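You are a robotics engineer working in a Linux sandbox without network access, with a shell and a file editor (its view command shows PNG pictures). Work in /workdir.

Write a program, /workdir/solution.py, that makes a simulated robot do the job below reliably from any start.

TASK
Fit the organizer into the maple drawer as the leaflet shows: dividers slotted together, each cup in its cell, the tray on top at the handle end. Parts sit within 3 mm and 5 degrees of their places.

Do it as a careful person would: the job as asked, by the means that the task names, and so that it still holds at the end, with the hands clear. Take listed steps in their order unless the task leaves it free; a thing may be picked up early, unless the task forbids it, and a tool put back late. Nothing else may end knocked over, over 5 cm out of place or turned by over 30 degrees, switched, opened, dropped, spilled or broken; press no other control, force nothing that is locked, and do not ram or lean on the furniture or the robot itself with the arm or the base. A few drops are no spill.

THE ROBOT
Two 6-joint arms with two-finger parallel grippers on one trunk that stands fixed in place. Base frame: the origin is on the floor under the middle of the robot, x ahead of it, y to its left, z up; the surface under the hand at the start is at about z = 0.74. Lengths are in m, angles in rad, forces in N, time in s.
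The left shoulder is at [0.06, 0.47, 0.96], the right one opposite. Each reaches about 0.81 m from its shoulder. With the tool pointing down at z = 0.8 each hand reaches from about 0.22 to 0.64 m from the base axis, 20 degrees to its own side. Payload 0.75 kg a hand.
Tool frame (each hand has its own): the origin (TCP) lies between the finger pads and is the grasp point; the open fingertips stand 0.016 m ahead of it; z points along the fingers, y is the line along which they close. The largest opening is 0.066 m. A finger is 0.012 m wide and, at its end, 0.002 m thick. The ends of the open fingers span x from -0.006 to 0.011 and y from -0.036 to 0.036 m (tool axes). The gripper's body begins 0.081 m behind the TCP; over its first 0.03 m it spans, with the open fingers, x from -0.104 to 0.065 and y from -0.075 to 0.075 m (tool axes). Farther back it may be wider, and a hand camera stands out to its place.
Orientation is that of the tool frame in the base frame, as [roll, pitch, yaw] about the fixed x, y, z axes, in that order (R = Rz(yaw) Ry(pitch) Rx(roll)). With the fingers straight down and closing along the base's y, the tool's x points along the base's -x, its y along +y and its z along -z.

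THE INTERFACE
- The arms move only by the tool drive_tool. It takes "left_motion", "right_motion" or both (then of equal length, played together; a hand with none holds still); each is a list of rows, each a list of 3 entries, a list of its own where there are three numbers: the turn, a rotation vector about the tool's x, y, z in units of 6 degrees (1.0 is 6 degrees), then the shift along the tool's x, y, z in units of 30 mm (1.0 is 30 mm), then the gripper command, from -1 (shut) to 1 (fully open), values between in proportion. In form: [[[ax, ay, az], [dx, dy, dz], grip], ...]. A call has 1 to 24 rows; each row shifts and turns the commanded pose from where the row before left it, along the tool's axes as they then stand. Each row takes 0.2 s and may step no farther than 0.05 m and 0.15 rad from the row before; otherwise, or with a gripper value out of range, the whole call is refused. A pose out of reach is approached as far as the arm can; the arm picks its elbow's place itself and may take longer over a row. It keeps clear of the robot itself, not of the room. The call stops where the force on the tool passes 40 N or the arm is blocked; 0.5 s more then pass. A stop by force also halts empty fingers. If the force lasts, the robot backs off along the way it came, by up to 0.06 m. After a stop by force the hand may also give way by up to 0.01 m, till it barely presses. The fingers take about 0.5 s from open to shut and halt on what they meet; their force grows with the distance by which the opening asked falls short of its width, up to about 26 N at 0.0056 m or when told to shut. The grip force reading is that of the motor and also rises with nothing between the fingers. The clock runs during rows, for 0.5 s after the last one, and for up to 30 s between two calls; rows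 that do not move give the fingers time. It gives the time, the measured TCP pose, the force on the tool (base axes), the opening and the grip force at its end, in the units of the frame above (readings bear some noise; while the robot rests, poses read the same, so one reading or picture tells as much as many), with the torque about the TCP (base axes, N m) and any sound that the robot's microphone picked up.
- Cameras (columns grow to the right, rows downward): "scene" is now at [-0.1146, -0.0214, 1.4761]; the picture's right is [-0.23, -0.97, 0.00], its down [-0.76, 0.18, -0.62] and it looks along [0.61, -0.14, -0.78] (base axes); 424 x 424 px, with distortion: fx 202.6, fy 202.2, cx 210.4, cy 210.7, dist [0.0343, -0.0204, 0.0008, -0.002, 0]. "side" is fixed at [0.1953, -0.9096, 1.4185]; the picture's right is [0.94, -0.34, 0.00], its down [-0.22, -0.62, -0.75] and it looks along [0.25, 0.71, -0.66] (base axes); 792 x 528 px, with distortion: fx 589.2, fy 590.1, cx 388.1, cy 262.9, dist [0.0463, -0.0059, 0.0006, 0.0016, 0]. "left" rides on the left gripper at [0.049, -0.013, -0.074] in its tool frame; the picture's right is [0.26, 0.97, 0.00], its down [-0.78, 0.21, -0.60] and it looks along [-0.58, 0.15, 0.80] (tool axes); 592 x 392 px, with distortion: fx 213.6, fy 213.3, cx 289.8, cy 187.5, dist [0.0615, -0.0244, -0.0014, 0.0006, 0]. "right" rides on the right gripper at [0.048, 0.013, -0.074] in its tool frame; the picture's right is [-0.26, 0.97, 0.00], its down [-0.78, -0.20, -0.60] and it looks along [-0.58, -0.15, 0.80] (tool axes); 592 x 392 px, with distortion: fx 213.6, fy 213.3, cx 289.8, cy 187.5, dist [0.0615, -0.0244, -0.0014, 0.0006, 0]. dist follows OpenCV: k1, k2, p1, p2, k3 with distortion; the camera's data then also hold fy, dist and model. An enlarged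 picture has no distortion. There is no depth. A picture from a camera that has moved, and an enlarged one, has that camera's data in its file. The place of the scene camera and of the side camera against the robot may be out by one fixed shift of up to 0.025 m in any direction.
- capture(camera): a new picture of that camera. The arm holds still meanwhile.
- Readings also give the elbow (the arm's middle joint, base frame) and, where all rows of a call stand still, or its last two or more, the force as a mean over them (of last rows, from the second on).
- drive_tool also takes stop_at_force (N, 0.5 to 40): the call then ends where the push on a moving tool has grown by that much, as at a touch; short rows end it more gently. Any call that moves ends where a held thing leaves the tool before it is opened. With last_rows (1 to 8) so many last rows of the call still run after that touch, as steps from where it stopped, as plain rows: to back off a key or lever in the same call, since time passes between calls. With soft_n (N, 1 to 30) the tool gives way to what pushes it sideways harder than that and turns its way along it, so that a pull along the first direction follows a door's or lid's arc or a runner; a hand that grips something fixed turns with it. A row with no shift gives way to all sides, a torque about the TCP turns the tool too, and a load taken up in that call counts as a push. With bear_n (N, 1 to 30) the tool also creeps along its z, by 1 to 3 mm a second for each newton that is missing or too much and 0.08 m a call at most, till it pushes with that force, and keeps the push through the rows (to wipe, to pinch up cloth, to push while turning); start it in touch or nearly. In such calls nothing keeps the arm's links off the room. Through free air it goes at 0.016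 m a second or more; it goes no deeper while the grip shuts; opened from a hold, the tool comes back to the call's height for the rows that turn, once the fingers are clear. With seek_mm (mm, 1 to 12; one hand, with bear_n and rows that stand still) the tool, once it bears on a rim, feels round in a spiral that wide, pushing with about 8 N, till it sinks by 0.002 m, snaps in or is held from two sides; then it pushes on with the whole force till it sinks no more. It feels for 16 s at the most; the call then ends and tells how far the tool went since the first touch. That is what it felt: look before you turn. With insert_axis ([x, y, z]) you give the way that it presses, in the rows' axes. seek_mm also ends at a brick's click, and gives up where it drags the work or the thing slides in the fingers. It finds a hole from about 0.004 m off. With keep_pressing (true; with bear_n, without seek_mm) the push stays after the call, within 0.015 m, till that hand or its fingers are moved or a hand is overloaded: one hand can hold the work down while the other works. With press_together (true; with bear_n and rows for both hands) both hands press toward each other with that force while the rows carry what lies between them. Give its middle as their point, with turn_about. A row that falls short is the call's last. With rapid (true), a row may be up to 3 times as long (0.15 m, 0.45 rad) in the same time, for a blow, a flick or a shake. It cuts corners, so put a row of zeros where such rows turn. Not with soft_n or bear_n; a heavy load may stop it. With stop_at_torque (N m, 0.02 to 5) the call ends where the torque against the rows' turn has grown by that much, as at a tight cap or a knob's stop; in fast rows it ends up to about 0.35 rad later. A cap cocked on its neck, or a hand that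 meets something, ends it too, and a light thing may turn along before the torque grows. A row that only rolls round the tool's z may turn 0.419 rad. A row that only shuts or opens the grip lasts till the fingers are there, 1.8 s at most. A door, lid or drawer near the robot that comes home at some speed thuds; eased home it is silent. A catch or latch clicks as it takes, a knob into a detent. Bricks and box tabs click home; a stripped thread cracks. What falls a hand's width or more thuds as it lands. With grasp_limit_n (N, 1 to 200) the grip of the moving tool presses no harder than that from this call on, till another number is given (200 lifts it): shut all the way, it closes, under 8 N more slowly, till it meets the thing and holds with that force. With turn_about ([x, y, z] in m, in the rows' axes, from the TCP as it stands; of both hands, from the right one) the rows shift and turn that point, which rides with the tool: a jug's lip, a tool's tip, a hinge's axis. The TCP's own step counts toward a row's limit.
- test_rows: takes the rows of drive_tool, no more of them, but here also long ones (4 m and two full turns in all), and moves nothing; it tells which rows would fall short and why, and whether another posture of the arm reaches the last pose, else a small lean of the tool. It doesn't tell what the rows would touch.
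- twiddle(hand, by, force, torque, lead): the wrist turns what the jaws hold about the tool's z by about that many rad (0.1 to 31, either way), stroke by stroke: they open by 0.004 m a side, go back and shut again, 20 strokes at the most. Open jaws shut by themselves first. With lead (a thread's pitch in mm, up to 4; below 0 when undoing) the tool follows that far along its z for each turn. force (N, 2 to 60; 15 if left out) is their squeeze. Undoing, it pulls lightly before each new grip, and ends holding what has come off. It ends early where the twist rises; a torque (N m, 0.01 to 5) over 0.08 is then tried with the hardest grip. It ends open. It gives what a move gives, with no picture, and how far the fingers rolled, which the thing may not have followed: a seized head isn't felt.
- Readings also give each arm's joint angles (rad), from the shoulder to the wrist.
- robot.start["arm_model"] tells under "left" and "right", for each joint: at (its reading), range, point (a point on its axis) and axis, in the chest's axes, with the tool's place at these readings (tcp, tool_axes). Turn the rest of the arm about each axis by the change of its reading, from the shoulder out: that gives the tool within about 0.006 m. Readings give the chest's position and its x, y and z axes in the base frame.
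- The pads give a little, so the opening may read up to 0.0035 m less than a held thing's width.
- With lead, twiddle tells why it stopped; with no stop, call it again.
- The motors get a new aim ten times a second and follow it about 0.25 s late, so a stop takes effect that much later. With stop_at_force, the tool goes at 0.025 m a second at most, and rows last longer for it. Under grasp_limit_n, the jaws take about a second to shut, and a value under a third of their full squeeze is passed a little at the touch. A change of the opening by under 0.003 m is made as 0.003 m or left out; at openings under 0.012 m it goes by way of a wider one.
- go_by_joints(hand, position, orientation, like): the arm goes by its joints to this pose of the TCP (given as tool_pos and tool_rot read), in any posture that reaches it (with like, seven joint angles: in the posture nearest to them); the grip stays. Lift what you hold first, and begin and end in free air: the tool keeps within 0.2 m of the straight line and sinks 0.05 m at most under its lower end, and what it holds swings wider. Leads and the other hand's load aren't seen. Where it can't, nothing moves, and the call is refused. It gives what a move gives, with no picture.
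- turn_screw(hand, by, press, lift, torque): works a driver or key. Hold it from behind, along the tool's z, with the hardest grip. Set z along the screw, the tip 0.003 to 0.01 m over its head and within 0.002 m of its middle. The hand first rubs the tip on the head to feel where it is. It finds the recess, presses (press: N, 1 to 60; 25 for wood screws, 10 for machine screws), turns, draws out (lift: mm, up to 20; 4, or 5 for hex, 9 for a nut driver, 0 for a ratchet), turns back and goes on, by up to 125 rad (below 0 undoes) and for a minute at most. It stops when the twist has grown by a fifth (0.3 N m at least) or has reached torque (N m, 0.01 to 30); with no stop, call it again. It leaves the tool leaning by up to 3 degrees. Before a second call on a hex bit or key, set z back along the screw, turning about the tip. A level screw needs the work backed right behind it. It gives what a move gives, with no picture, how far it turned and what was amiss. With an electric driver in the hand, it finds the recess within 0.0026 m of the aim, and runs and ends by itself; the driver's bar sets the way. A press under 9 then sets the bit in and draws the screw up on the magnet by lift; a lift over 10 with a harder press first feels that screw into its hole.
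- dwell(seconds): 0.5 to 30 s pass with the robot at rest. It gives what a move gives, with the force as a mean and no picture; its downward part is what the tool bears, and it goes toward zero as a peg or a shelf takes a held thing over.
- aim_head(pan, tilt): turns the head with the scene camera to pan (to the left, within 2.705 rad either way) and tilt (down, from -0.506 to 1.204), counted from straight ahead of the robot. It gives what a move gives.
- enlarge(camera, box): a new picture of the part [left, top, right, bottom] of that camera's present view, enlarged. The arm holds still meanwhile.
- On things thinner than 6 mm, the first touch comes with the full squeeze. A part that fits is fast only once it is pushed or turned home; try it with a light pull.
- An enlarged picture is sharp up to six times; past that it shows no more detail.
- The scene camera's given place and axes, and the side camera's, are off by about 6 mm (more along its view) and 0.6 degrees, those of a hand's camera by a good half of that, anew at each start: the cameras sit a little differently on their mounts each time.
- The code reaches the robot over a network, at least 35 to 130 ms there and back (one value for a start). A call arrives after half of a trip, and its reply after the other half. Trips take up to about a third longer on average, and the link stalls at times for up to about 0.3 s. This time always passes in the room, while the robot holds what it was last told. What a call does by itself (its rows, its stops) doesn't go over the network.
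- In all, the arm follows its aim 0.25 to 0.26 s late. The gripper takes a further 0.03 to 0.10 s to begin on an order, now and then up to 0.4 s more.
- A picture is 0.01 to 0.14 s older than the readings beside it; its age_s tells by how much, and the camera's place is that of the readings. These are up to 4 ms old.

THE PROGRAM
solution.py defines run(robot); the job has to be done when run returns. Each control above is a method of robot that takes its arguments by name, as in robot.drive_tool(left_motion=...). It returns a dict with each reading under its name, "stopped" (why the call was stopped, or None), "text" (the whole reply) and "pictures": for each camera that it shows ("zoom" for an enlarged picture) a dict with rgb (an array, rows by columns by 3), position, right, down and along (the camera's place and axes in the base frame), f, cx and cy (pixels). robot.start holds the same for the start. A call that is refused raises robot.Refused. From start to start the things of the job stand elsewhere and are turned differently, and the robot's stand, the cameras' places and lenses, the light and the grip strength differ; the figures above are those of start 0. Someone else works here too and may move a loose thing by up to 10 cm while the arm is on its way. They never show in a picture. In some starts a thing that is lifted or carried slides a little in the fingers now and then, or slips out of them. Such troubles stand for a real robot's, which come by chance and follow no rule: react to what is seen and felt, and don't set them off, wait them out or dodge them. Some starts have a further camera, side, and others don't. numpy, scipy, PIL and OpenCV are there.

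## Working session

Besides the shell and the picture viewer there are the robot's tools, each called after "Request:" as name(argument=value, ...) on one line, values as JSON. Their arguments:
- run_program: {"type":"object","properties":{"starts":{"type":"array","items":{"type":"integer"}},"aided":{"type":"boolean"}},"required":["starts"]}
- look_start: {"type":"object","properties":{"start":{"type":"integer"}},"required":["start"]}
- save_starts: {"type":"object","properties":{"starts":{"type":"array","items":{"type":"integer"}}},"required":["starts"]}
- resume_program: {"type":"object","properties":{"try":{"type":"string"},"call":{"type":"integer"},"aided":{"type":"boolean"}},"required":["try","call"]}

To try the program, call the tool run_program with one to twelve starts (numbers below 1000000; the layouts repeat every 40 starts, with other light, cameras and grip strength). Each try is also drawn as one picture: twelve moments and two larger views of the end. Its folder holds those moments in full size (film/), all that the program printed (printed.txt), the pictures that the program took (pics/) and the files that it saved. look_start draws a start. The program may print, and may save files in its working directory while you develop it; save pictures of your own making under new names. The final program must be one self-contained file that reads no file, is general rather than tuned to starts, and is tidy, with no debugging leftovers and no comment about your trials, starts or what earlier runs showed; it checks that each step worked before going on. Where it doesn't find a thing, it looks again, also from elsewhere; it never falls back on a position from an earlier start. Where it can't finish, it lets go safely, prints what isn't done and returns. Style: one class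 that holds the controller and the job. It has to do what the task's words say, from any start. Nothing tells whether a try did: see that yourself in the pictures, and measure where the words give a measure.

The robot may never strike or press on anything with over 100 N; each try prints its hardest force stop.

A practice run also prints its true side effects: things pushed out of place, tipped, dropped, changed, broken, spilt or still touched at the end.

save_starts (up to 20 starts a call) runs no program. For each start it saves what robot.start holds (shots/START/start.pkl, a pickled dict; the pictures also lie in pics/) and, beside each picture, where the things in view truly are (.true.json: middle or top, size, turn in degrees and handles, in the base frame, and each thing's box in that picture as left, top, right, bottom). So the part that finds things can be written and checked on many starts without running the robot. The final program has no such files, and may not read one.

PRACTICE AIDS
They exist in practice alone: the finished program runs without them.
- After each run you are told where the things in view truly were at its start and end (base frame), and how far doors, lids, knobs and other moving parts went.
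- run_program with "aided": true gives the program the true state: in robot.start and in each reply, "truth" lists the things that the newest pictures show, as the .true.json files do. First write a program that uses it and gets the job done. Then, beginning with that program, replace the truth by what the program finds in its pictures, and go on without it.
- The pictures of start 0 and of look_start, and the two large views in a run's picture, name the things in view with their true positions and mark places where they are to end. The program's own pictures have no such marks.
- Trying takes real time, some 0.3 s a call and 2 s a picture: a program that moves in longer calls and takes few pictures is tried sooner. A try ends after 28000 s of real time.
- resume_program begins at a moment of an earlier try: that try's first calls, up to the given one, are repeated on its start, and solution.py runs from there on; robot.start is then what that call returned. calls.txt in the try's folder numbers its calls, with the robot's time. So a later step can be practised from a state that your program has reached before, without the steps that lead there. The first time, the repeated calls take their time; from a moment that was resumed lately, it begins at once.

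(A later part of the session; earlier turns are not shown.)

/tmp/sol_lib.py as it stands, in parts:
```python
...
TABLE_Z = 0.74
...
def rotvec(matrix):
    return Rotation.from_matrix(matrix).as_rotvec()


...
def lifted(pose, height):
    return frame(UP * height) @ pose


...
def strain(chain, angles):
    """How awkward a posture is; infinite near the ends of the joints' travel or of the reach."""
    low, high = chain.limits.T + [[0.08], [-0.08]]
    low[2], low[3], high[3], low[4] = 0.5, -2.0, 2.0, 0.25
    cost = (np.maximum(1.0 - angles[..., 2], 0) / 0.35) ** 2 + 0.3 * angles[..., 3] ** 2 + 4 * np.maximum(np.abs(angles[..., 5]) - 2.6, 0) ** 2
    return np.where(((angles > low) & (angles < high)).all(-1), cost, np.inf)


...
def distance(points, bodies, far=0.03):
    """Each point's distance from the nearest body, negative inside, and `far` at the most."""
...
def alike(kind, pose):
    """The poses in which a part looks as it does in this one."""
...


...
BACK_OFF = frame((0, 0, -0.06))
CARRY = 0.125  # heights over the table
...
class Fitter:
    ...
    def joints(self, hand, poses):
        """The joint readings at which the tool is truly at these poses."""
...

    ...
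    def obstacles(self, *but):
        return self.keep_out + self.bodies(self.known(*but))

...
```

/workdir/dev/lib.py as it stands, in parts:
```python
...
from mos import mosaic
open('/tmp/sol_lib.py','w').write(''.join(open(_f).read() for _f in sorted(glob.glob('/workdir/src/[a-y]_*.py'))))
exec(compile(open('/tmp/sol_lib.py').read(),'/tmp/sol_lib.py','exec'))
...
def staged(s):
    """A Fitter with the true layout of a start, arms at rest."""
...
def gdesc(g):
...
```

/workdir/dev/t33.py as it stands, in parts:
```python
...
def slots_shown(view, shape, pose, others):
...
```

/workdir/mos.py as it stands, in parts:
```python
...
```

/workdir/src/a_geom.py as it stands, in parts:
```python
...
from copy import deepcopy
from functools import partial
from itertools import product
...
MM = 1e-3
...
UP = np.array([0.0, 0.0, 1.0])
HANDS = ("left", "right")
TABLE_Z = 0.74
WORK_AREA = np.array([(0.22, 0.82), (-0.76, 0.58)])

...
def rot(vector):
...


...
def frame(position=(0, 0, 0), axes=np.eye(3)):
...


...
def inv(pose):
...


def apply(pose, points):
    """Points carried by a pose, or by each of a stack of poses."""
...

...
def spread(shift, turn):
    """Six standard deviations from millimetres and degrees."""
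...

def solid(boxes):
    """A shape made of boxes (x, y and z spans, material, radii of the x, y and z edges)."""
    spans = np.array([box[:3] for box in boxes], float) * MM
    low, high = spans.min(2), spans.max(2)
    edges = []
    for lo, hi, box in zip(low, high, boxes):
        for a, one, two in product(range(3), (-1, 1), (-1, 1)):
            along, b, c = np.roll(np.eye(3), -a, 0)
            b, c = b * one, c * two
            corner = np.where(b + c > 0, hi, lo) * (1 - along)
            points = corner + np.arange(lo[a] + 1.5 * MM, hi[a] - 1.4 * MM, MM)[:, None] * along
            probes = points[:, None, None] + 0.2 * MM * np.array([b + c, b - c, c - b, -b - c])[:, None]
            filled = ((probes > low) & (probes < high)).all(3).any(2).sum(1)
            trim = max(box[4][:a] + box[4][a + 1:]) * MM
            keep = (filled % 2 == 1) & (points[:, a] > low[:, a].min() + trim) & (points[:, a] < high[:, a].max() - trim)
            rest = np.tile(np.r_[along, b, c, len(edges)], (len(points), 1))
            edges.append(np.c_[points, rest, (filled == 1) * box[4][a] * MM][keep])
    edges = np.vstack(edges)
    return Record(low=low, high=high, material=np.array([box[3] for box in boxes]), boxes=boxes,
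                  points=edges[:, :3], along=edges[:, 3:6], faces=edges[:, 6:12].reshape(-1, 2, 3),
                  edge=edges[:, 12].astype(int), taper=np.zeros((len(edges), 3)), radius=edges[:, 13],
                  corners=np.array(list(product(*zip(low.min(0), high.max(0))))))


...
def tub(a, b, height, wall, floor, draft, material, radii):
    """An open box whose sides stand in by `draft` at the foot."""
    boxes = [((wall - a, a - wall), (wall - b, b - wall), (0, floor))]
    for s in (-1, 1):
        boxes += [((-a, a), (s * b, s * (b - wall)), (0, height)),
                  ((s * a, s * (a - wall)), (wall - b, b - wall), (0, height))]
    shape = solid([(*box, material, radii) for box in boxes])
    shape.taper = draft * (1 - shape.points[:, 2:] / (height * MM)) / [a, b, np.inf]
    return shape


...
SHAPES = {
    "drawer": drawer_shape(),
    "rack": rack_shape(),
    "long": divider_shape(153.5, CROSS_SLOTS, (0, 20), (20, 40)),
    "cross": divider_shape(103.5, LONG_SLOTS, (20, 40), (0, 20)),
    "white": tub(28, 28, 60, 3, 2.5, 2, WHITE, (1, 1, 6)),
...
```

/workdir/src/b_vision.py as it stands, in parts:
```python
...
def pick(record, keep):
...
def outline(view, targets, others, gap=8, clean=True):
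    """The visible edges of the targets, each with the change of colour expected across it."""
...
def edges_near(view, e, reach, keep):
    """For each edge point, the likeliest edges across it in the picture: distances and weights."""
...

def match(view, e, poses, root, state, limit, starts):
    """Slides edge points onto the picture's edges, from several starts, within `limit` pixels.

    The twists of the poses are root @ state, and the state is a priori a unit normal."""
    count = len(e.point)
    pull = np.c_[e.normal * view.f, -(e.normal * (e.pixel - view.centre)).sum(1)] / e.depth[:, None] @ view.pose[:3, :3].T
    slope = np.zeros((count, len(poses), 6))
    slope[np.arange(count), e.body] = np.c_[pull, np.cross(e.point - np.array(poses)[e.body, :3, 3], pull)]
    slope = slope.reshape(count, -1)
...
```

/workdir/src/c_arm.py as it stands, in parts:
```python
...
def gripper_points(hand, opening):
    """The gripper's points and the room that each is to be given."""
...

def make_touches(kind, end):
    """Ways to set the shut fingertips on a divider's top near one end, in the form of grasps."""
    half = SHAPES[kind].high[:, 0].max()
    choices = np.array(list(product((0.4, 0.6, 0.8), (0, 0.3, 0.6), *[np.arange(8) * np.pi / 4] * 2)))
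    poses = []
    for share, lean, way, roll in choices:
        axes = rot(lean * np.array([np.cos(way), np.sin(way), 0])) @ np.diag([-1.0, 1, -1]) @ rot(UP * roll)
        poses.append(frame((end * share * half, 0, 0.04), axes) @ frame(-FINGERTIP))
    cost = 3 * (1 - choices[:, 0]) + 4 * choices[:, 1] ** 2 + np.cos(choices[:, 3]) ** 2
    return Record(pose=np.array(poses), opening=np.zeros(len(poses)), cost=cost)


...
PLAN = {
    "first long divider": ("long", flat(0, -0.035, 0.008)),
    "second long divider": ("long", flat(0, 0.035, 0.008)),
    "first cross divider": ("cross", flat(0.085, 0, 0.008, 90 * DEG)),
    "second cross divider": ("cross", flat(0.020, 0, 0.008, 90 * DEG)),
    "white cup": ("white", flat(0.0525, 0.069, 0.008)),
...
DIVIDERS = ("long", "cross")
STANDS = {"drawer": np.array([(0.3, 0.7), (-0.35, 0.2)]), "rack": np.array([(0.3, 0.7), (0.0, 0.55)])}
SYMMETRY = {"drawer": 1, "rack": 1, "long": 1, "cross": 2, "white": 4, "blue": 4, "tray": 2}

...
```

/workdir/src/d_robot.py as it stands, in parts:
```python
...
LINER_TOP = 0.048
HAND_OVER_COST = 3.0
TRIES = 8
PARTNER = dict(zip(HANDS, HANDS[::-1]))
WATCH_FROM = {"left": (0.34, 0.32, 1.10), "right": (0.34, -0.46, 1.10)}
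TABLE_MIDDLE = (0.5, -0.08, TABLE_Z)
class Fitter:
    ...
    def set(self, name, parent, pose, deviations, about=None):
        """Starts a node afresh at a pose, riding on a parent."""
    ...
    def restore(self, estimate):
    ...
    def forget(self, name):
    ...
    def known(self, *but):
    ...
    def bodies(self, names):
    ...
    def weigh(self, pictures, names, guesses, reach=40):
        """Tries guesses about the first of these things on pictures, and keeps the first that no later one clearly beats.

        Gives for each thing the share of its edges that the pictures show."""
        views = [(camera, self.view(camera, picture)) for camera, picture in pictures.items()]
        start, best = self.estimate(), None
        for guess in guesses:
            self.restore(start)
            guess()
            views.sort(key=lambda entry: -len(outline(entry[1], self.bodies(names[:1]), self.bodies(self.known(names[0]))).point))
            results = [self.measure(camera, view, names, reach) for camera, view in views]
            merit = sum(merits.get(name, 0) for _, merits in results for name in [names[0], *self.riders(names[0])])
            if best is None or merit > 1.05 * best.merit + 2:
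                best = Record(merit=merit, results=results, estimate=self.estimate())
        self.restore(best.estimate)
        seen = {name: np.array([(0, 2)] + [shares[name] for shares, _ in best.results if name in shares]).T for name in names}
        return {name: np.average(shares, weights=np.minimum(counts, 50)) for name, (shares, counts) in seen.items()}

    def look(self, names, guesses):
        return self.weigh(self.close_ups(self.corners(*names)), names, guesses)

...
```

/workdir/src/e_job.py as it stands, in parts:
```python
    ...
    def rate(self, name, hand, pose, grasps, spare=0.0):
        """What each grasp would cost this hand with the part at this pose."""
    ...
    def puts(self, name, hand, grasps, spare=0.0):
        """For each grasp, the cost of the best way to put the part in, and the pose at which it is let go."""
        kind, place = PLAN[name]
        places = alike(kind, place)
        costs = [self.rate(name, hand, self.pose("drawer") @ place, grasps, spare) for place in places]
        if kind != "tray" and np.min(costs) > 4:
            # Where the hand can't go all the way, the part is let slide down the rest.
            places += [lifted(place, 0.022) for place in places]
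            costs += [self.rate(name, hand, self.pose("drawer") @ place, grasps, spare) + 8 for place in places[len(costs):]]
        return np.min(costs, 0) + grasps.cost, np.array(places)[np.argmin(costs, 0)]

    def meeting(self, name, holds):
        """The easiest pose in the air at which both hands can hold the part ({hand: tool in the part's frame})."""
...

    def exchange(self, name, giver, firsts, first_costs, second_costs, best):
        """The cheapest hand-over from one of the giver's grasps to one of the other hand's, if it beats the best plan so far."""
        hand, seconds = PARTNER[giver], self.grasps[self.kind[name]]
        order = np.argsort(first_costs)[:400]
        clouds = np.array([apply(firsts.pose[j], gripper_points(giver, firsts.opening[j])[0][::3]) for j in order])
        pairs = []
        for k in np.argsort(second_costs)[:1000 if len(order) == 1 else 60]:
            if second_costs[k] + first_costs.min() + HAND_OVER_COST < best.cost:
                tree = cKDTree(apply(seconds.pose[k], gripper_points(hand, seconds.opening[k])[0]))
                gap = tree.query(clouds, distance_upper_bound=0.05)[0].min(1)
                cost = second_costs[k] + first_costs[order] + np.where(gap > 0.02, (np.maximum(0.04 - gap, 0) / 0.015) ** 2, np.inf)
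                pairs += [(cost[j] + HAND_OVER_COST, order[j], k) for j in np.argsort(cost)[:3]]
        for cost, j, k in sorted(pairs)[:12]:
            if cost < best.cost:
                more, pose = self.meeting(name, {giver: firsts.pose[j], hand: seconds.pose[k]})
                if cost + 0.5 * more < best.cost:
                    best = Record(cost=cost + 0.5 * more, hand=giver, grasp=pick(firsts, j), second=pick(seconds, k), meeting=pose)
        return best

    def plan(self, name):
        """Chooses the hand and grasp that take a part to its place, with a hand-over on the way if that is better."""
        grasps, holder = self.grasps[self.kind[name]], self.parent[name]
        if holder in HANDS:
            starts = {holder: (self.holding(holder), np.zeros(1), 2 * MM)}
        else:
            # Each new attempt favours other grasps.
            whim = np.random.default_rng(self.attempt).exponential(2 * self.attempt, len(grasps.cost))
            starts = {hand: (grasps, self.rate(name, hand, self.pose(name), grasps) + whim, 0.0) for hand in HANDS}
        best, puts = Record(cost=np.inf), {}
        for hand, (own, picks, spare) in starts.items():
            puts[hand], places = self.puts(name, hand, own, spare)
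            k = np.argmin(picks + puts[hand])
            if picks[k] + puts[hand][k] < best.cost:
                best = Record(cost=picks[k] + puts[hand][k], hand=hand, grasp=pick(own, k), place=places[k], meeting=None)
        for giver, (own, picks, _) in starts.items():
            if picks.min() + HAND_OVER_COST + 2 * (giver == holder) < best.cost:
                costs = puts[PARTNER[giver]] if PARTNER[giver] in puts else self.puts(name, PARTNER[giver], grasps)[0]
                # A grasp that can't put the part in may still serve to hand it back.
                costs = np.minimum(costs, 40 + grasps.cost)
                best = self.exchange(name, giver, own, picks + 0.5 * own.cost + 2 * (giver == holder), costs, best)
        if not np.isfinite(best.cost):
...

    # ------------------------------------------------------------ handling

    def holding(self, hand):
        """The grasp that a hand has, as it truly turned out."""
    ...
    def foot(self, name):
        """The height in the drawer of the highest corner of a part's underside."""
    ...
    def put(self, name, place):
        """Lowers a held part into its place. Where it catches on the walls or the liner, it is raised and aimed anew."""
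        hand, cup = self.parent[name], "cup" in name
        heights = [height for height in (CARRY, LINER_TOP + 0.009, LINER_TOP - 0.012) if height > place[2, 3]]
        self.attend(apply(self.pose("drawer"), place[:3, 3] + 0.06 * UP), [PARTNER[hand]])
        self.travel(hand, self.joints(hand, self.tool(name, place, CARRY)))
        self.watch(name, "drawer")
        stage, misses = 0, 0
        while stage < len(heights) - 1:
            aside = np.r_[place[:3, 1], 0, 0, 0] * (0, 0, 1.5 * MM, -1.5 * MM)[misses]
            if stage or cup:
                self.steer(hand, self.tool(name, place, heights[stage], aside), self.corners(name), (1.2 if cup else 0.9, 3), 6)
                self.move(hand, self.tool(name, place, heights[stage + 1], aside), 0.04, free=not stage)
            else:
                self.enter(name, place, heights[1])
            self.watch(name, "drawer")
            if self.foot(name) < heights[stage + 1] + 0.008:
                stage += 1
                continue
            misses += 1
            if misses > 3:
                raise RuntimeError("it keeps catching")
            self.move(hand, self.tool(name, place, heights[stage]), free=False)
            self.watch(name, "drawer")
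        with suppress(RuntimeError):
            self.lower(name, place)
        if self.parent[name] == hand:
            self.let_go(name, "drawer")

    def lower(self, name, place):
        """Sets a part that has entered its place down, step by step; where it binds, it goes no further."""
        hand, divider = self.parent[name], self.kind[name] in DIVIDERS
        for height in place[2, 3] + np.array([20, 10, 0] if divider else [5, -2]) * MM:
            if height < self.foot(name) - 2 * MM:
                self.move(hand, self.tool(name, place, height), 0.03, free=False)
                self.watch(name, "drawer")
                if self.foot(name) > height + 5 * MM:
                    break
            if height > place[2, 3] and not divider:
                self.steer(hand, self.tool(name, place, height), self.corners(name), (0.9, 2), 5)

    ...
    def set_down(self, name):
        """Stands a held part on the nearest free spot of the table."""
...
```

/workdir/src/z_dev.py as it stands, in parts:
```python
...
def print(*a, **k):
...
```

```bash
cd /workdir; rm -rf src_old5; cp -r src src_old5; python - <<'E'
import re
def sub(fn,a,b,n=1):
    s=open(fn).read(); assert s.count(a)==n,(fn,a,s.count(a)); open(fn,'w').write(s.replace(a,b))
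A,B,W,C,D,J=['src/'+x for x in ('a_geom.py','b_vision.py','b_wsearch.py','c_arm.py','d_robot.py','e_job.py')]
sub(A,'''def solid(boxes):
    """A shape made of boxes (x, y and z spans, material, radii of the x, y and z edges)."""''','''def solid(boxes, filleted=False):
    """A shape made of boxes (x, y and z spans, material, radii of the x, y and z edges). Filleted hollows show no edge."""''')
sub(A,"keep = (filled % 2 == 1) & (points[:, a] > low[:, a].min() + trim) & (points[:, a] < high[:, a].max() - trim)",
      "keep = np.isin(filled, 1 if filleted else (1, 3)) & (points[:, a] > low[:, a].min() + trim) & (points[:, a] < high[:, a].max() - trim)")
sub(A,"shape = solid([(*box, material, radii) for box in boxes])","shape = solid([(*box, material, radii) for box in boxes], filleted=draft > 0)")
sub(B,'''def match(view''','''def slots_shown(view, divider, others):
    """How well a picture bears out a divider's slots: above zero for, below zero against."""
    shape, e = divider[0], outline(view, [divider], others, 5)
    e = pick(e, (shape.along[e.index, 0] == 0) & (np.abs(shape.points[e.index, 0]) < shape.high.max() - 5 * MM))
    if not len(e.index):
        return 0.0
    weight = edges_near(view, e, int(np.clip(3 * MM * view.f / e.depth.mean(), 2, 20)), 1)[1][:, 0]
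    _, edge, size = np.unique(e.edge, return_inverse=True, return_counts=True)
    return (weight - 0.25) @ size[edge] ** -0.5


def match(view''')
sub(D,'''        self.restore(best.estimate)
        seen =''','''        self.restore(best.estimate)
        if self.kind[names[0]] in DIVIDERS:
            self.orient(names[0], views)
        seen =''')
sub(D,'''    def look(self, names''','''    def orient(self, name, views):
        """A divider's outline is the same either way round and either way up; only its slots tell which it is."""
        poses, votes = self.pose(name) @ HALF_TURNS, np.array([4.0, 0, 0, 0])
        for camera, view in views:
            view.pose = self.pose(camera + " camera")
            votes += [slots_shown(view, (SHAPES[self.kind[name]], pose), self.bodies(self.known(name))) for pose in poses]
        if votes.argmax():
            self.set(name, self.parent[name], poses[votes.argmax()], spread(3, 2))
            if name not in self.lost:
                raise RuntimeError(f"the {name} is the other way round")

    def look(self, names''')
sub(C,'''SYMMETRY = {''','''HALF_TURNS = np.array([frame(0.02 * UP, rot(np.pi * axis)) @ frame(-0.02 * UP) for axis in np.eye(4)[:, 1:]])
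SYMMETRY = {''')
sub(C,'''def make_touches(''','''def crowding(hand, few, many):
    """How much each of a few grasps by one hand (rows) is in the way of each of many by the other."""
    clouds = np.array([apply(pose, gripper_points(PARTNER[hand], opening)[0][::3]) for pose, opening in zip(many.pose, many.opening)])
    trees = [cKDTree(apply(pose, gripper_points(hand, opening)[0])) for pose, opening in zip(few.pose, few.opening)]
    gaps = np.array([tree.query(clouds, distance_upper_bound=0.05)[0].min(1) for tree in trees]).reshape(len(trees), len(clouds))
    return np.where(gaps > 0.02, (np.maximum(0.04 - gaps, 0) / 0.015) ** 2, np.inf)


def cheapest(costs, count, limit=np.inf):
    order = np.argsort(costs)[:count]
    return order[costs[order] < limit]


def make_touches(''')
sub(D,'PARTNER = dict(zip(HANDS, HANDS[::-1]))\n','')
sub(A,'HANDS = ("left", "right")\n','HANDS = ("left", "right")\nPARTNER = dict(zip(HANDS, HANDS[::-1]))\n')
s=open(J).read()
a=s.index('    def exchange('); b=s.index('    # ------------------------------------------------------------ handling')
s=s[:a]+'''    def exchange(self, name, giver, firsts, first_costs, second_costs, best):
        """The cheapest hand-over from one of the giver's grasps to one of the other hand's, if it beats the best plan so far."""
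        hand, seconds = PARTNER[giver], self.grasps[self.kind[name]]
        limit = best.cost - HAND_OVER_COST
        mine = cheapest(first_costs, 400, limit - second_costs.min())
        theirs = cheapest(second_costs, 1000 if len(first_costs) == 1 else 60, limit - first_costs.min())
        if not len(mine):
            return best
        costs = crowding(hand, pick(seconds, theirs), pick(firsts, mine)) + second_costs[theirs, None] + first_costs[mine]
        pairs = [(row[j] + HAND_OVER_COST, mine[j], k) for k, row in zip(theirs, costs) for j in cheapest(row, 3)]
        for cost, j, k in sorted(pairs)[:12]:
            if cost < best.cost:
                more, pose = self.meeting(name, {giver: firsts.pose[j], hand: seconds.pose[k]})
                if cost + 0.5 * more < best.cost:
                    best = Record(cost=cost + 0.5 * more, hand=giver, grasp=pick(firsts, j), second=pick(seconds, k), meeting=pose)
        return best

    def plan(self, name):
        """Chooses the hand and grasp that take a part to its place, with hand-overs on the way if that is better."""
        grasps, holder = self.grasps[self.kind[name]], self.parent[name]
        if holder in HANDS:
            starts = {holder: (self.holding(holder), np.zeros(1))}
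        else:
            # Each new attempt favours other grasps.
            whim = np.random.default_rng(self.attempt).exponential(2 * self.attempt, len(grasps.cost))
            starts = {hand: (grasps, self.rate(name, hand, self.pose(name), grasps) + whim) for hand in HANDS}
        best, puts = Record(cost=np.inf), cache(lambda hand: self.puts(name, hand, grasps))
        for hand, (own, picks) in starts.items():
            costs, places = self.puts(name, hand, own, 2 * MM) if hand == holder else puts(hand)
            k = np.argmin(picks + costs)
            if picks[k] + costs[k] < best.cost:
                best = Record(cost=picks[k] + costs[k], hand=hand, grasp=pick(own, k), place=places[k], meeting=None)
        for count, (giver, (own, picks)) in product((1, 2), starts.items()):
            picks = picks + 0.5 * own.cost + 2 * (giver == holder)
            if picks.min() + HAND_OVER_COST * count ** 2 < best.cost:
                costs = puts(PARTNER[giver] if count == 1 else giver)[0]
                if count == 2:
                    # The other hand takes the part only to hand it back.
                    last = cheapest(costs, 12)
                    costs = (crowding(giver, pick(grasps, last), grasps) + costs[last, None]).min(0, initial=np.inf)
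                    costs += grasps.cost + 3 * HAND_OVER_COST
                best = self.exchange(name, giver, own, picks, costs, best)
        if not np.isfinite(best.cost):
            if holder in HANDS:
                self.set_down(name)
            if self.parent[name] is None:
                self.forget(name)
            raise RuntimeError("no way to carry it")
        return best

'''+s[b:]
open(J,'w').write(s)
sub(A,'from functools import partial','from functools import cache, partial')
sub(J,'''        limit = best.cost - HAND_OVER_COST
        mine = cheapest(first_costs, 400, limit - second_costs.min())
        theirs = cheapest(second_costs, 1000 if len(first_costs) == 1 else 60, limit - first_costs.min())
        if not len(mine):
            return best
''','''        if first_costs.min() + second_costs.min() + HAND_OVER_COST >= best.cost:
            return best
        mine = cheapest(first_costs, 400, best.cost - HAND_OVER_COST - second_costs.min())
        theirs = cheapest(second_costs, 1000 if len(first_costs) == 1 else 60, best.cost - HAND_OVER_COST - first_costs.min())
''')
E
python --version; cat > dev/t34.py <<'E'
from lib import *
for s in map(int,sys.argv[1:]):
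    f=staged(s); t0=time.time(); out=[]
    for n in PLAN:
        o=''
        try:
            p=f.plan(n); o=f'{p.cost:.1f}:'+p.hand[0]+gdesc(p.grasp); k=0
            while p.meeting is not None and k<4:
                k+=1; h=PARTNER[p.hand]; f.set(n,h,f.pose(h)@inv(p.second.pose),spread(1,1)); f.grip[h]=p.second; o+='>'+gdesc(p.second)
                f.set_down=lambda n: None
                p=f.plan(n)
            o+='LOOP' if p.meeting is not None else '^' if p.place[2,3]>PLAN[n][1][2,3]+.01 else ''
        except RuntimeError: o+='NONE'
        out.append(o); f.lost=set()
        f.set(n,'drawer',f.pose('drawer')@PLAN[n][1],spread(1,1))
    print(s,f'{time.time()-t0:.0f}s',' '.join(out),flush=True)
E
cd dev; (python t34.py 7 5 0 15 &  python t34.py 14 18 31 37; wait)
```

```text
Python 3.13.15
14 16s 1.8:l(-50,0 l20 w6) 0.3:l(-10,0 l15 w6) NONE 1.1:l(-50,0 l20 w6) NONE 10.3:r(8,26 l40 w3)^ 1.1:r(-26,20 l-20 w4)
7 26s 15.6:l(40,0 l0 w6)>(-30,0 l40 w6)>(40,0 l-30 w6) 6.7:l(40,0 l-5 w6)>(-20,0 l35 w6) 0.9:l(10,0 l20 w6) 4.2:l(-50,0 l20 w6)>(50,0 l-15 w6) 1.7:r(0,0 l10 w55) 10.3:r(0,0 l-50 w55)^ 0.4:r(0,-40 l0 w56)
18 22s 4.8:l(50,0 l-10 w6)>(-20,0 l30 w6) 0.4:l(10,0 l-20 w6) 0.2:l(0,0 l-10 w6) 0.8:l(-50,0 l20 w6) 1.6:r(26,-8 l0 w3) 4.1:r(0,-26 l30 w3) 0.1:r(0,0 l0 w56)
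5 19s 0.9:l(30,0 l-25 w6) 0.2:l(0,0 l-15 w6) 0.0:l(0,0 l-5 w6) 0.4:l(-10,0 l-20 w6) 2.8:r(26,-8 l15 w3) 9.2:r(-8,0 l50 w54)>(26,8 l-15 w3) 0.1:r(0,0 l0 w56)
31 18s 0.5:l(10,0 l-20 w6) 2.8:l(50,0 l-30 w6) 0.2:l(0,0 l-10 w6) 0.8:l(-50,0 l15 w6) 1.0:r(0,0 l0 w55) 2.4:r(8,-26 l-15 w3) 1.4:r(-26,-40 l20 w4)
0 36s 5.4:l(-90,0 l30 w6)>(10,0 l-5 w6) 2.5:l(40,0 l-30 w6) 4.4:l(-90,0 l30 w6)>(0,0 l-10 w6) 4.4:l(-90,0 l30 w6)>(0,0 l-5 w6) 1.0:r(0,0 l0 w55) 1.7:r(-8,-26 l5 w3) 0.1:r(0,0 l0 w56)
37 42s 5.0:l(-50,0 l30 w6)>(10,0 l-15 w6) 5.1:l(-50,0 l35 w6)>(10,0 l-10 w6) 1.1:l(-50,0 l20 w6) 4.4:l(-50,0 l20 w6)>(60,0 l-5 w6) 1.0:r(0,0 l0 w55) 1.0:r(0,0 l0 w55) 0.2:r(0,20 l0 w56)
15 22s 7.7:l(50,0 l20 w6)>(-70,0 l20 w6) 6.3:l(-100,0 l25 w6)>(30,0 l25 w6) 1.9:l(-50,0 l25 w6) 4.2:l(-50,0 l20 w6)>(50,0 l-15 w6) 1.8:r(-26,8 l-5 w3) 10.5:r(26,8 l40 w3)^ 0.1:r(0,0 l0 w56)
```

```bash
cd /workdir; cat > dev/t35.py <<'E'
from lib import *
f=staged(14)
for x in f.known(): print(x, f.pose(x)[:3,3], np.degrees(rotvec(f.pose(x)[:3,:3])))
print(f.keep_out[2][0])
for name in PLAN:
    g=f.grasps[f.kind[name]]
    if name in('first cross divider','white cup','blue cup'):
      for lift in (0,0.022,0.03,0.04):
        for hand in HANDS:
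          for pl in alike(*PLAN[name])[:1]:
            pose=f.pose('drawer')@lifted(pl,lift); tools=pose@g.pose
            stops = np.array([tools, tools @ BACK_OFF, lifted(tools, TABLE_Z + CARRY - pose[2, 3])])
            J=f.joints(hand,stops); c=strain(f.chain[hand],J).mean(0)
            gap=np.zeros(len(c))
            for o in set(g.opening):
                points, room = gripper_points(hand, o); m=g.opening==o
                gap[m]=(distance(apply(tools[m], points), f.obstacles(name), 0.014) - room).min(1)
            k=np.argmax(np.where(np.isfinite(c),gap,-1)); k2=np.argmax(np.where(gap>0,J[0,:,2],-1))
            print(name,lift,hand,'reachable',np.isfinite(c).sum(),'best gap',round(gap[k]*1e3,1),gdesc(pick(g,k)),round(c[k],1),'| free best elbow',gdesc(pick(g,k2)),J[0,k2],J[2,k2,2])
    f.set(name,'drawer',f.pose('drawer')@PLAN[name][1],spread(1,1))
E
cd dev; python t35.py
```

```text
drawer [0.521 0.039 0.74 ] [0. 0. 1.]
rack [0.485 0.304 0.74 ] [ 0.  0. -2.]
first long divider [0.486 0.325 0.746] [ 0.  0. -2.]
second long divider [0.487 0.367 0.746] [ 0.  0. -2.]
first cross divider [0.483 0.241 0.746] [ 0.  0. -2.]
second cross divider [0.484 0.283 0.746] [ 0.  0. -2.]
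white cup [ 0.415 -0.286  0.746] [  0.   0. 116.]
blue cup [ 0.533 -0.263  0.746] [ 0.  0. 95.]
tray [ 0.499 -0.422  0.746] [  -0.   -0. -107.]
namespace(low=array([[ 0.756, -0.261,  0.   ]]), high=array([[2.   , 0.339, 1.02 ]]))
first cross divider 0 left reachable 6 best gap -6.2 (90,0 l-50 w6) 0.4 | free best elbow (-90,0 l-40 w6) [ 0.613  1.415  0.196  0.604  1.15  -1.085] 0.19560607569748334
first cross divider 0 right reachable 0 best gap 2.1 (-90,0 l-40 w6) inf | free best elbow (-90,0 l-15 w6) [ 0.722  1.358  0.196 -0.203  1.756 -0.888] 0.19600446111637404
first cross divider 0.022 left reachable 23 best gap -3.7 (70,0 l-40 w6) 0.9 | free best elbow (60,0 l-40 w6) [ 0.407  1.167  0.632  0.705  1.125 -1.39 ] 0.5102383731143867
first cross divider 0.022 right reachable 0 best gap 4.6 (-90,0 l-40 w6) inf | free best elbow (-90,0 l-40 w6) [ 0.794  1.38   0.196 -0.537  2.033  2.219] 0.19600446111637426
first cross divider 0.03 left reachable 29 best gap 1.3 (60,0 l-45 w6) 0.8 | free best elbow (50,0 l-50 w6) [ 0.38   1.153  0.721  0.931  1.075 -1.562] 0.6801854306989663
first cross divider 0.03 right reachable 0 best gap 6.0 (-90,0 l-40 w6) inf | free best elbow (-90,0 l-35 w6) [ 0.78   1.356  0.196 -0.472  1.995  2.225] 0.19600446111637404
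first cross divider 0.04 left reachable 33 best gap 6.0 (50,0 l-50 w6) 0.8 | free best elbow (70,0 l-50 w6) [ 0.348  1.091  0.812  0.943  1.083 -1.609] 0.773363365711248
first cross divider 0.04 right reachable 0 best gap 6.0 (-90,0 l-40 w6) inf | free best elbow (-90,0 l-35 w6) [ 0.78   1.343  0.196 -0.474  2.007  2.218] 0.19600446111637404
white cup 0 left reachable 116 best gap 1.5 (-26,8 l-10 w3) 0.9 | free best elbow (-26,0 l-30 w3) [0.474 0.898 1.099 0.569 0.961 1.773] 0.9704016823429917
white cup 0 right reachable 0 best gap -1.8 (0,0 l50 w55) inf | free best elbow (0,0 l20 w55) [ 0.782  1.324  0.196  0.253  1.381 -0.825] 0.19600446111637426
white cup 0.022 left reachable 118 best gap 6.0 (0,0 l-25 w55) 0.6 | free best elbow (-26,-8 l-40 w3) [0.437 0.862 1.173 0.803 0.933 1.586] 1.0911875402612417
white cup 0.022 right reachable 0 best gap 6.0 (0,0 l50 w55) inf | free best elbow (0,0 l45 w55) [ 0.696  1.359  0.196  0.656  1.123 -1.043] 0.19600446111637404
white cup 0.03 left reachable 119 best gap 6.0 (0,0 l-25 w55) 0.6 | free best elbow (0,0 l50 w55) [ 0.813  0.79   1.391 -1.185  0.657 -1.433] 1.3499892220010314
white cup 0.03 right reachable 0 best gap 6.0 (0,0 l50 w55) inf | free best elbow (0,0 l50 w55) [ 0.681  1.368  0.196  0.751  1.085 -1.1  ] 0.19600446111637404
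white cup 0.04 left reachable 120 best gap 6.0 (0,0 l-25 w55) 0.7 | free best elbow (0,0 l50 w55) [ 0.813  0.77   1.391 -1.162  0.665 -1.463] 1.3499892220010314
white cup 0.04 right reachable 0 best gap 6.0 (0,0 l50 w55) inf | free best elbow (0,0 l45 w55) [ 0.696  1.333  0.196  0.649  1.145 -1.025] 0.19600446111637404
blue cup 0 left reachable 0 best gap -5.1 (0,0 l50 w55) inf | free best elbow (0,0 l20 w55) [ 0.833  1.328  0.196 -0.238  1.876  2.378] 0.19560607569748334
blue cup 0 right reachable 28 best gap -0.3 (-26,8 l40 w3) 0.8 | free best elbow (-26,0 l30 w3) [0.59  1.129 0.638 0.486 1.122 1.984] 0.2290266852161309
blue cup 0.022 left reachable 0 best gap 6.0 (0,0 l50 w55) inf | free best elbow (0,0 l50 w55) [ 0.906  1.379  0.196 -0.621  2.224  2.278] 0.19560607569748334
blue cup 0.022 right reachable 32 best gap 6.0 (0,0 l50 w55) 0.9 | free best elbow (-26,8 l40 w3) [0.557 1.053 0.789 0.705 1.019 1.814] 0.6589749042867604
blue cup 0.03 left reachable 0 best gap 6.0 (0,0 l50 w55) inf | free best elbow (0,0 l50 w55) [ 0.906  1.37   0.196 -0.625  2.232  2.271] 0.19560607569748334
blue cup 0.03 right reachable 38 best gap 6.0 (0,0 l50 w55) 1.1 | free best elbow (0,0 l50 w55) [ 0.902  0.988  0.988 -0.979  0.795 -1.672] 0.933211468892749
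blue cup 0.04 left reachable 0 best gap 6.0 (0,0 l50 w55) inf | free best elbow (0,8 l-55 w54) [ 0.554  1.302  0.408  0.936  1.026 -1.343] 0.30778235912101093
blue cup 0.04 right reachable 45 best gap 6.0 (0,0 l50 w55) 1.1 | free best elbow (0,0 l50 w55) [ 0.902  0.971  0.988 -0.965  0.806 -1.692] 0.933211468892749
```

```bash
cd /workdir; cat > dev/ed.py <<'E'
def sub(fn,a,b,n=1):
    s=open(fn).read(); assert s.count(a)==n,(fn,a,s.count(a)); open(fn,'w').write(s.replace(a,b))
def between(fn,a,b,new):
    s=open(fn).read(); i=s.index(a); j=s.index(b,i); open(fn,'w').write(s[:i]+new+s[j:])
A,B,W,C,D,J,Z=['/workdir/src/'+x for x in ('a_geom.py','b_vision.py','b_wsearch.py','c_arm.py','d_robot.py','e_job.py','z_dev.py')]
E
cd dev; python - <<'E'
from ed import *
between(J,'        for count, (giver, (own, picks)) in product((1, 2)','        if not np.isfinite(best.cost):','''        for more, (giver, (own, picks)) in product(range(3), starts.items()):
            picks = picks + 0.5 * own.cost + 2 * (giver == holder)
            if picks.min() + HAND_OVER_COST * (1 + 3 * more) < best.cost:
                best = self.exchange(name, giver, own, picks, onward(PARTNER[giver], more), best)
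''')
sub(J,'''        best, puts = Record(cost=np.inf), cache(lambda hand: self.puts(name, hand, grasps))
''','''        best, puts = Record(cost=np.inf), cache(lambda hand: self.puts(name, hand, grasps))

        def onward(hand, hand_overs):
            """The cost from each grasp of this hand to the end, with so many hand-overs still to come."""
            if not hand_overs:
                return puts(hand)[0]
            later = onward(PARTNER[hand], hand_overs - 1)
            few = cheapest(later, 12)
            costs = crowding(PARTNER[hand], pick(grasps, few), grasps) + later[few, None]
            return costs.min(0, initial=np.inf) + grasps.cost + 3 * HAND_OVER_COST

''')
between(J,'        places = alike(kind, place)\n        costs','        return np.min(costs, 0) + grasps.cost','''        places, costs = [], []
        # Where the hand can't go all the way, the part is let slide down the rest.
        for short, extra in ((0, 0), (0.022, 8), (0.031, 14))[:1 if kind == "tray" else 3]:
            if np.min(costs, initial=np.inf) > extra - 4:
                places += alike(kind, lifted(place, short))
                costs += [self.rate(name, hand, self.pose("drawer") @ pose, grasps, spare) + extra for pose in places[len(costs):]]
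''')
sub(J,'''        heights = [height for height in (CARRY, LINER_TOP + 0.009, LINER_TOP - 0.012) if height > place[2, 3]]
''','''        heights = np.maximum((CARRY, LINER_TOP + 0.009, LINER_TOP - 0.012), place[2, 3])[:2 if name == "tray" else 3]
''')
sub(J,"if self.foot(name) < heights[stage + 1] + 0.008:","if self.foot(name) < heights[stage + 1] + 0.007:")
sub(J,"[20, 10, 0] if divider else [5, -2]","[20, 10, 0] if divider else [7, 0.5]")
sub(J,"            if height > place[2, 3] and not divider:","            if height > place[2, 3] + MM and not divider:")
E
(python t34.py 14 7 5 &  python t34.py 13 19 21 33; wait)
```

```text
14 32s 1.8:l(-50,0 l20 w6) 0.3:l(-10,0 l15 w6) 30.8:l(-90,0 l10 w6)>(20,0 l-20 w6)>(-60,0 l45 w6)^ 1.1:l(-50,0 l20 w6) NONE 10.3:r(8,26 l40 w3)^ 1.1:r(-26,20 l-20 w4)
13 33s 4.7:l(-50,0 l25 w6)>(30,0 l-15 w6) 4.8:l(-50,0 l20 w6)>(30,0 l-25 w6) 4.4:l(-50,0 l20 w6)>(60,0 l-5 w6) 4.4:l(-50,0 l20 w6)>(60,0 l-5 w6) 2.3:r(26,-8 l15 w3) 1.0:r(0,0 l0 w55) 1.0:r(26,-20 l20 w4)
7 25s 15.6:l(40,0 l0 w6)>(-30,0 l40 w6)>(40,0 l-30 w6) 6.7:l(40,0 l-5 w6)>(-20,0 l35 w6) 0.9:l(10,0 l20 w6) 4.2:l(-50,0 l20 w6)>(50,0 l-15 w6) 1.7:r(0,0 l10 w55) 10.3:r(0,0 l-50 w55)^ 0.4:r(0,-40 l0 w56)
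19 27s 4.6:l(-50,0 l25 w6)>(30,0 l-15 w6) 4.7:l(-40,0 l25 w6)>(30,0 l-25 w6) 4.4:l(-90,0 l30 w6)>(0,0 l-10 w6) 4.3:l(-50,0 l25 w6)>(60,0 l-5 w6) 2.3:r(-26,8 l-15 w3) 1.5:r(0,-26 l0 w3) 1.0:r(-26,20 l-20 w4)
5 18s 0.9:l(30,0 l-25 w6) 0.2:l(0,0 l-15 w6) 0.0:l(0,0 l-5 w6) 0.4:l(-10,0 l-20 w6) 2.8:r(26,-8 l15 w3) 9.2:r(-8,0 l50 w54)>(26,8 l-15 w3) 0.1:r(0,0 l0 w56)
21 26s 4.6:l(-50,0 l25 w6)>(30,0 l-20 w6) 5.6:l(-10,0 l25 w6)>(40,0 l-35 w6) 4.2:l(-50,0 l20 w6)>(50,0 l-15 w6) 4.2:l(-50,0 l20 w6)>(50,0 l-15 w6) 3.3:r(0,-26 l25 w3) 18.1:r(0,0 l45 w55)>(0,0 l0 w53)>(0,0 l0 w55) 3.4:r(26,-80 l20 w4)
33 16s 4.7:l(-50,0 l20 w6)>(30,0 l-25 w6) NONE 4.2:l(-50,0 l20 w6)>(50,0 l-15 w6) 4.2:l(-50,0 l20 w6)>(50,0 l-15 w6) 3.7:r(0,26 l-30 w3) 2.6:r(0,0 l20 w55) 2.2:r(26,-80 l15 w4)
```

```bash
cd /workdir; cat > dev/t35.py <<'E'
from lib import *
s=int(sys.argv[1]); want=sys.argv[2]
f=staged(s)
for x in f.known(): print(x, f.pose(x)[:3,3], np.degrees(rotvec(f.pose(x)[:3,:3]))[2])
for name in PLAN:
    g=f.grasps[f.kind[name]]
    if name==want:
        for hand in HANDS:
            c=f.rate(name,hand,f.pose(name),g)+g.cost; print('pick',hand,np.isfinite(c).sum(),[gdesc(pick(g,k))+'%.1f'%c[k] for k in cheapest(c,400)[::max(1,min(400,np.isfinite(c).sum())//12)]])
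            c,pl=f.puts(name,hand,g); print('put',hand,np.isfinite(c).sum(),[gdesc(pick(g,k))+'%.1f'%c[k] for k in cheapest(c,14)])
        old=f.meeting
        def m(n,h):
            r=old(n,h); print('  meet',{k:gdesc(Record(pose=v,width=0)) for k,v in h.items()},round(r[0],1)); return r
        f.meeting=m
        try: f.plan(name)
        except RuntimeError as e: print(e)
        break
    f.set(name,'drawer',f.pose('drawer')@PLAN[name][1],spread(1,1))
E
cd dev; python t35.py 33 "second long divider" | cut -c1-420 | head -40; python t35.py 14 "white cup" | cut -c1-420| tail -n +10 | head -20;  python t35.py 21 "blue cup" | cut -c1-420| head -14
```

```text
drawer [ 0.581 -0.088  0.74 ] -82.00000000000001
rack [0.574 0.284 0.74 ] 9.0
first long divider [0.571 0.305 0.746] 9.0
second long divider [0.564 0.346 0.746] 9.0
first cross divider [0.584 0.222 0.746] 9.0
second cross divider [0.577 0.263 0.746] 9.0
white cup [ 0.531 -0.363  0.746] 100.0
blue cup [ 0.69  -0.407  0.746] -99.00000000000001
tray [ 0.522 -0.48   0.746] -105.00000000000001
pick left 579 ['(0,0 l0 w6)0.0', '(-10,0 l15 w6)0.2', '(-20,0 l20 w6)0.4', '(-40,0 l5 w6)0.6', '(-30,0 l-20 w6)0.9', '(-50,0 l-15 w6)1.1', '(-30,0 l35 w6)1.4', '(-30,0 l40 w6)2.0', '(60,0 l5 w6)2.8', '(-70,0 l0 w6)3.4', '(-90,0 l30 w6)3.8', '(-80,0 l35 w6)4.2', '(-110,0 l15 w6)4.6']
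put left 0 []
pick right 0 []
put right 0 []
no way to carry it
pick left 0 []
put left 76 ['(8,26 l-15 w3)2.5', '(-8,-26 l15 w3)2.5', '(26,-8 l15 w3)2.5', '(-26,8 l-15 w3)2.5', '(26,0 l15 w3)2.7', '(0,26 l-15 w3)2.7', '(0,-26 l15 w3)2.7', '(-26,0 l-15 w3)2.7', '(26,0 l20 w3)2.7', '(0,-26 l20 w3)2.7', '(-26,0 l-20 w3)2.7', '(0,26 l-20 w3)2.7', '(8,26 l-20 w3)2.7', '(-8,-26 l20 w3)2.7']
pick right 281 ['(0,0 l0 w55)0.0', '(0,0 l-20 w55)0.3', '(-8,-26 l0 w3)0.5', '(26,8 l-5 w3)0.6', '(-26,8 l10 w3)0.6', '(8,26 l-10 w3)0.6', '(26,8 l-15 w3)0.7', '(8,26 l15 w3)0.7', '(8,-26 l20 w3)0.8', '(0,26 l-25 w3)1.0', '(0,26 l-30 w3)1.2', '(0,0 l45 w55)1.4', '(-8,0 l45 w54)4.4']
put right 0 []
no way to carry it
drawer [ 0.575 -0.088  0.74 ] -92.99999999999999
rack [0.571 0.289 0.74 ] -3.0000000000000004
first long divider [0.573 0.31  0.746] -3.0000000000000004
second long divider [0.575 0.352 0.746] -3.0000000000000004
first cross divider [0.568 0.226 0.746] -3.0000000000000004
second cross divider [0.57  0.268 0.746] -3.0000000000000004
white cup [ 0.511 -0.331  0.746] -102.00000000000001
blue cup [ 0.747 -0.351  0.744] -105.00000000000001
tray [ 0.585 -0.465  0.746] -100.99999999999999
pick left 0 []
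put left 0 []
pick right 13 ['(0,0 l40 w55)1.3', '(0,0 l45 w55)1.5', '(0,0 l40 w55)1.5', '(0,0 l45 w55)1.5', '(0,0 l35 w55)1.6', '(26,8 l40 w3)1.7', '(26,8 l35 w3)1.8', '(0,0 l50 w55)1.8', '(0,0 l50 w55)1.9', '(26,8 l40 w3)1.9', '(0,-8 l45 w54)4.5', '(0,-8 l40 w54)4.7', '(0,-8 l40 w54)4.8']
put right 308 ['(0,0 l0 w55)1.1', '(0,0 l0 w55)1.1', '(0,0 l0 w55)1.1', '(0,0 l0 w55)1.1', '(0,0 l-5 w55)1.2', '(0,0 l5 w55)1.2', '(0,0 l5 w55)1.2', '(0,0 l-5 w55)1.2', '(0,0 l5 w55)1.3', '(0,0 l-5 w55)1.3', '(0,0 l-5 w55)1.3', '(0,0 l5 w55)1.3', '(-26,0 l0 w3)1.4', '(0,26 l0 w3)1.4']
  meet {'right': '(0,0 l40 w0)', 'left': '(0,0 l0 w0)'} 2.6
```

```bash
cd /workdir/dev; (python t34.py 1 2 3 4 6 8 9 10 11 12 16 17 20 22 > /tmp/a.txt &  python t34.py 23 24 25 26 27 28 29 30 32 34 35 36 38 39 > /tmp/b.txt; wait); cat /tmp/a.txt /tmp/b.txt | sed -E 's/\([^)]*\)//g'
```

```text
1 36s 5.0:l> 4.9:l> 4.4:l> 4.5:l> 1.0:r 3.0:r 0.1:r
2 29s 4.6:l> 5.6:l> 4.2:l> 4.3:l> 3.4:r 3.3:r 5.1:r>
3 35s 4.8:l> 4.6:l> 4.4:l> 4.4:l> 1.7:r 1.0:r 1.0:r
4 22s 0.3:l 1.4:l 4.5:l> 2.3:l 1.4:r 1.0:r 1.1:r
6 28s 1.8:l 4.6:l> 4.5:l> 4.5:l> 1.8:r 1.3:r 1.0:r
8 28s 0.8:l 4.0:l 4.5:l> 4.4:l> 2.1:r 1.1:r 1.4:r
9 39s 5.0:l> 4.9:l> 4.4:l> 4.4:l> 1.0:r 1.0:r 0.1:r
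10 22s 0.4:l 3.5:l 4.5:l> 4.6:l> 1.7:r 1.1:r 1.3:r
11 16s 4.6:l> 6.1:l> 4.2:l> 4.2:l> 3.3:r 2.2:r 2.4:r
12 26s 1.9:l 4.6:l> 4.5:l> 4.5:l> 2.1:r 1.0:r 1.1:r
16 42s 5.0:l> 4.7:l> 4.4:l> 4.4:l> 1.3:r 17.8:r>> 0.8:r
17 23s 4.6:l> 5.3:l> 4.4:l> 4.2:l> 2.8:r 2.9:r 2.3:r
20 25s 5.1:l> 4.7:l> 4.5:l> 4.4:l> 2.1:r 1.2:r 0.8:r
22 18s 4.6:l> 5.3:l> 4.4:l> 4.3:l> 2.8:r 1.0:r 1.5:r
23 17s 0.5:l 3.3:l 4.6:l> 5.2:l> 1.8:r 1.0:r 1.6:r
24 13s 0.3:l 1.1:l 4.3:l> 2.1:l 3.4:r 1.2:r 3.4:r
25 45s 5.0:l> 4.9:l> 4.4:l> 4.5:l> 1.0:r 1.0:r 0.1:r
26 35s 5.0:l> 4.7:l> 4.4:l> 4.4:l> 1.3:r 1.5:r 0.8:r
27 33s 5.0:l> 4.6:l> 4.4:l> 4.5:l> 1.9:r 1.0:r 0.8:r
28 41s 5.1:l> 5.1:l> 4.5:l> 4.5:l> 1.0:r 1.4:r 0.1:r
29 42s 5.0:l> 4.9:l> 4.4:l> 4.4:l> 1.0:r 1.0:r 0.1:r
30 28s 1.7:l 4.6:l> 4.5:l> 4.5:l> 1.4:r 1.0:r 1.0:r
32 23s 4.6:l> 4.7:l> 4.4:l> 4.3:l> 2.3:r 3.1:r 1.5:r
34 19s 0.7:l 5.1:l> 0.3:l 0.8:l 1.0:r 2.1:r 1.7:r
35 31s 0.8:l 7.1:l> 4.5:l> 4.5:l> 1.0:r 1.4:r 0.7:r
36 20s 0.9:l 6.0:l 4.2:l> 4.2:l> 3.3:r 1.1:r 2.3:r
38 18s 4.6:l> 8.6:l> 4.2:l> 4.3:l> 3.7:r 1.7:r 5.8:r>
39 23s 1.5:l 4.6:l> 4.4:l> 4.4:l> 1.6:r 1.4:r 0.9:r
```

```bash
cd /workdir/dev; cat > t36.py <<'E'
from lib import *
for s in (33,38,21,11):
  f=staged(s); T=f.pose('drawer'); name='second long divider'; g=f.grasps['long']
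  f.set('first long divider','drawer',T@PLAN['first long divider'][1],spread(1,1))
  for dx in (-10,0,5,10,15,20,30):
    f.set('drawer',None,frame((-dx*MM,0,0))@T,spread(1,1)); out=[]
    for hand in HANDS:
        c,pl=f.puts(name,hand,g); k=c.argmin(); out.append(f'{hand} {c[k]:.1f} {gdesc(pick(g,k))} z{pl[k][2,3]:.3f} n{np.isfinite(c).sum()}')
    print(s,T[:2,3],dx,*out)
E
python t36.py; grep -n "reach" /workdir/runs/016_start13/dev.txt | head -3
```

```text
33 [ 0.581 -0.088] -10 left inf (-140,0 l-40 w6) z0.008 n0 right inf (-140,0 l-40 w6) z0.008 n0
33 [ 0.581 -0.088] 0 left inf (-140,0 l-40 w6) z0.008 n0 right inf (-140,0 l-40 w6) z0.008 n0
33 [ 0.581 -0.088] 5 left inf (-140,0 l-40 w6) z0.008 n0 right inf (-140,0 l-40 w6) z0.008 n0
33 [ 0.581 -0.088] 10 left inf (-140,0 l-40 w6) z0.008 n0 right inf (-140,0 l-40 w6) z0.008 n0
33 [ 0.581 -0.088] 15 left inf (-140,0 l-40 w6) z0.008 n0 right inf (-140,0 l-40 w6) z0.008 n0
33 [ 0.581 -0.088] 20 left inf (-140,0 l-40 w6) z0.008 n0 right 15.0 (110,0 l-35 w6) z0.030 n2
33 [ 0.581 -0.088] 30 left inf (-140,0 l-40 w6) z0.008 n0 right 10.8 (50,0 l-40 w6) z0.030 n28
38 [ 0.583 -0.076] -10 left inf (-140,0 l-40 w6) z0.008 n0 right 12.2 (70,0 l-35 w6) z0.030 n14
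38 [ 0.583 -0.076] 0 left inf (-140,0 l-40 w6) z0.008 n0 right 5.2 (100,0 l-25 w6) z0.008 n1
38 [ 0.583 -0.076] 5 left inf (-140,0 l-40 w6) z0.008 n0 right 3.2 (70,0 l-25 w6) z0.008 n4
38 [ 0.583 -0.076] 10 left inf (-140,0 l-40 w6) z0.008 n0 right 2.2 (40,0 l-35 w6) z0.008 n12
38 [ 0.583 -0.076] 15 left inf (-140,0 l-40 w6) z0.008 n0 right 1.8 (40,0 l-35 w6) z0.008 n19
38 [ 0.583 -0.076] 20 left inf (-140,0 l-40 w6) z0.008 n0 right 1.6 (40,0 l-35 w6) z0.008 n27
38 [ 0.583 -0.076] 30 left inf (-140,0 l-40 w6) z0.008 n0 right 1.4 (40,0 l-30 w6) z0.008 n45
21 [ 0.575 -0.088] -10 left inf (-140,0 l-40 w6) z0.008 n0 right 2.7 (60,0 l-35 w6) z0.008 n4
21 [ 0.575 -0.088] 0 left inf (-140,0 l-40 w6) z0.008 n0 right 1.9 (40,0 l-35 w6) z0.008 n16
21 [ 0.575 -0.088] 5 left inf (-140,0 l-40 w6) z0.008 n0 right 1.8 (40,0 l-35 w6) z0.008 n25
21 [ 0.575 -0.088] 10 left inf (-140,0 l-40 w6) z0.008 n0 right 1.6 (40,0 l-30 w6) z0.008 n35
21 [ 0.575 -0.088] 15 left inf (-140,0 l-40 w6) z0.008 n0 right 1.5 (40,0 l-30 w6) z0.008 n45
21 [ 0.575 -0.088] 20 left inf (-140,0 l-40 w6) z0.008 n0 right 1.3 (10,0 l-35 w6) z0.008 n57
21 [ 0.575 -0.088] 30 left inf (-140,0 l-40 w6) z0.008 n0 right 1.0 (30,0 l-25 w6) z0.008 n66
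11 [ 0.596 -0.123] -10 left inf (-140,0 l-40 w6) z0.008 n0 right 11.2 (60,0 l-35 w6) z0.030 n19
11 [ 0.596 -0.123] 0 left inf (-140,0 l-40 w6) z0.008 n0 right 2.6 (50,0 l-35 w6) z0.008 n5
11 [ 0.596 -0.123] 5 left inf (-140,0 l-40 w6) z0.008 n0 right 2.0 (40,0 l-35 w6) z0.008 n15
11 [ 0.596 -0.123] 10 left inf (-140,0 l-40 w6) z0.008 n0 right 1.8 (40,0 l-35 w6) z0.008 n25
11 [ 0.596 -0.123] 15 left inf (-140,0 l-40 w6) z0.008 n0 right 1.6 (40,0 l-30 w6) z0.008 n36
11 [ 0.596 -0.123] 20 left inf (-140,0 l-40 w6) z0.008 n0 right 1.5 (10,0 l-40 w6) z0.008 n46
11 [ 0.596 -0.123] 30 left inf (-140,0 l-40 w6) z0.008 n0 right 1.1 (30,0 l-25 w6) z0.008 n71
```

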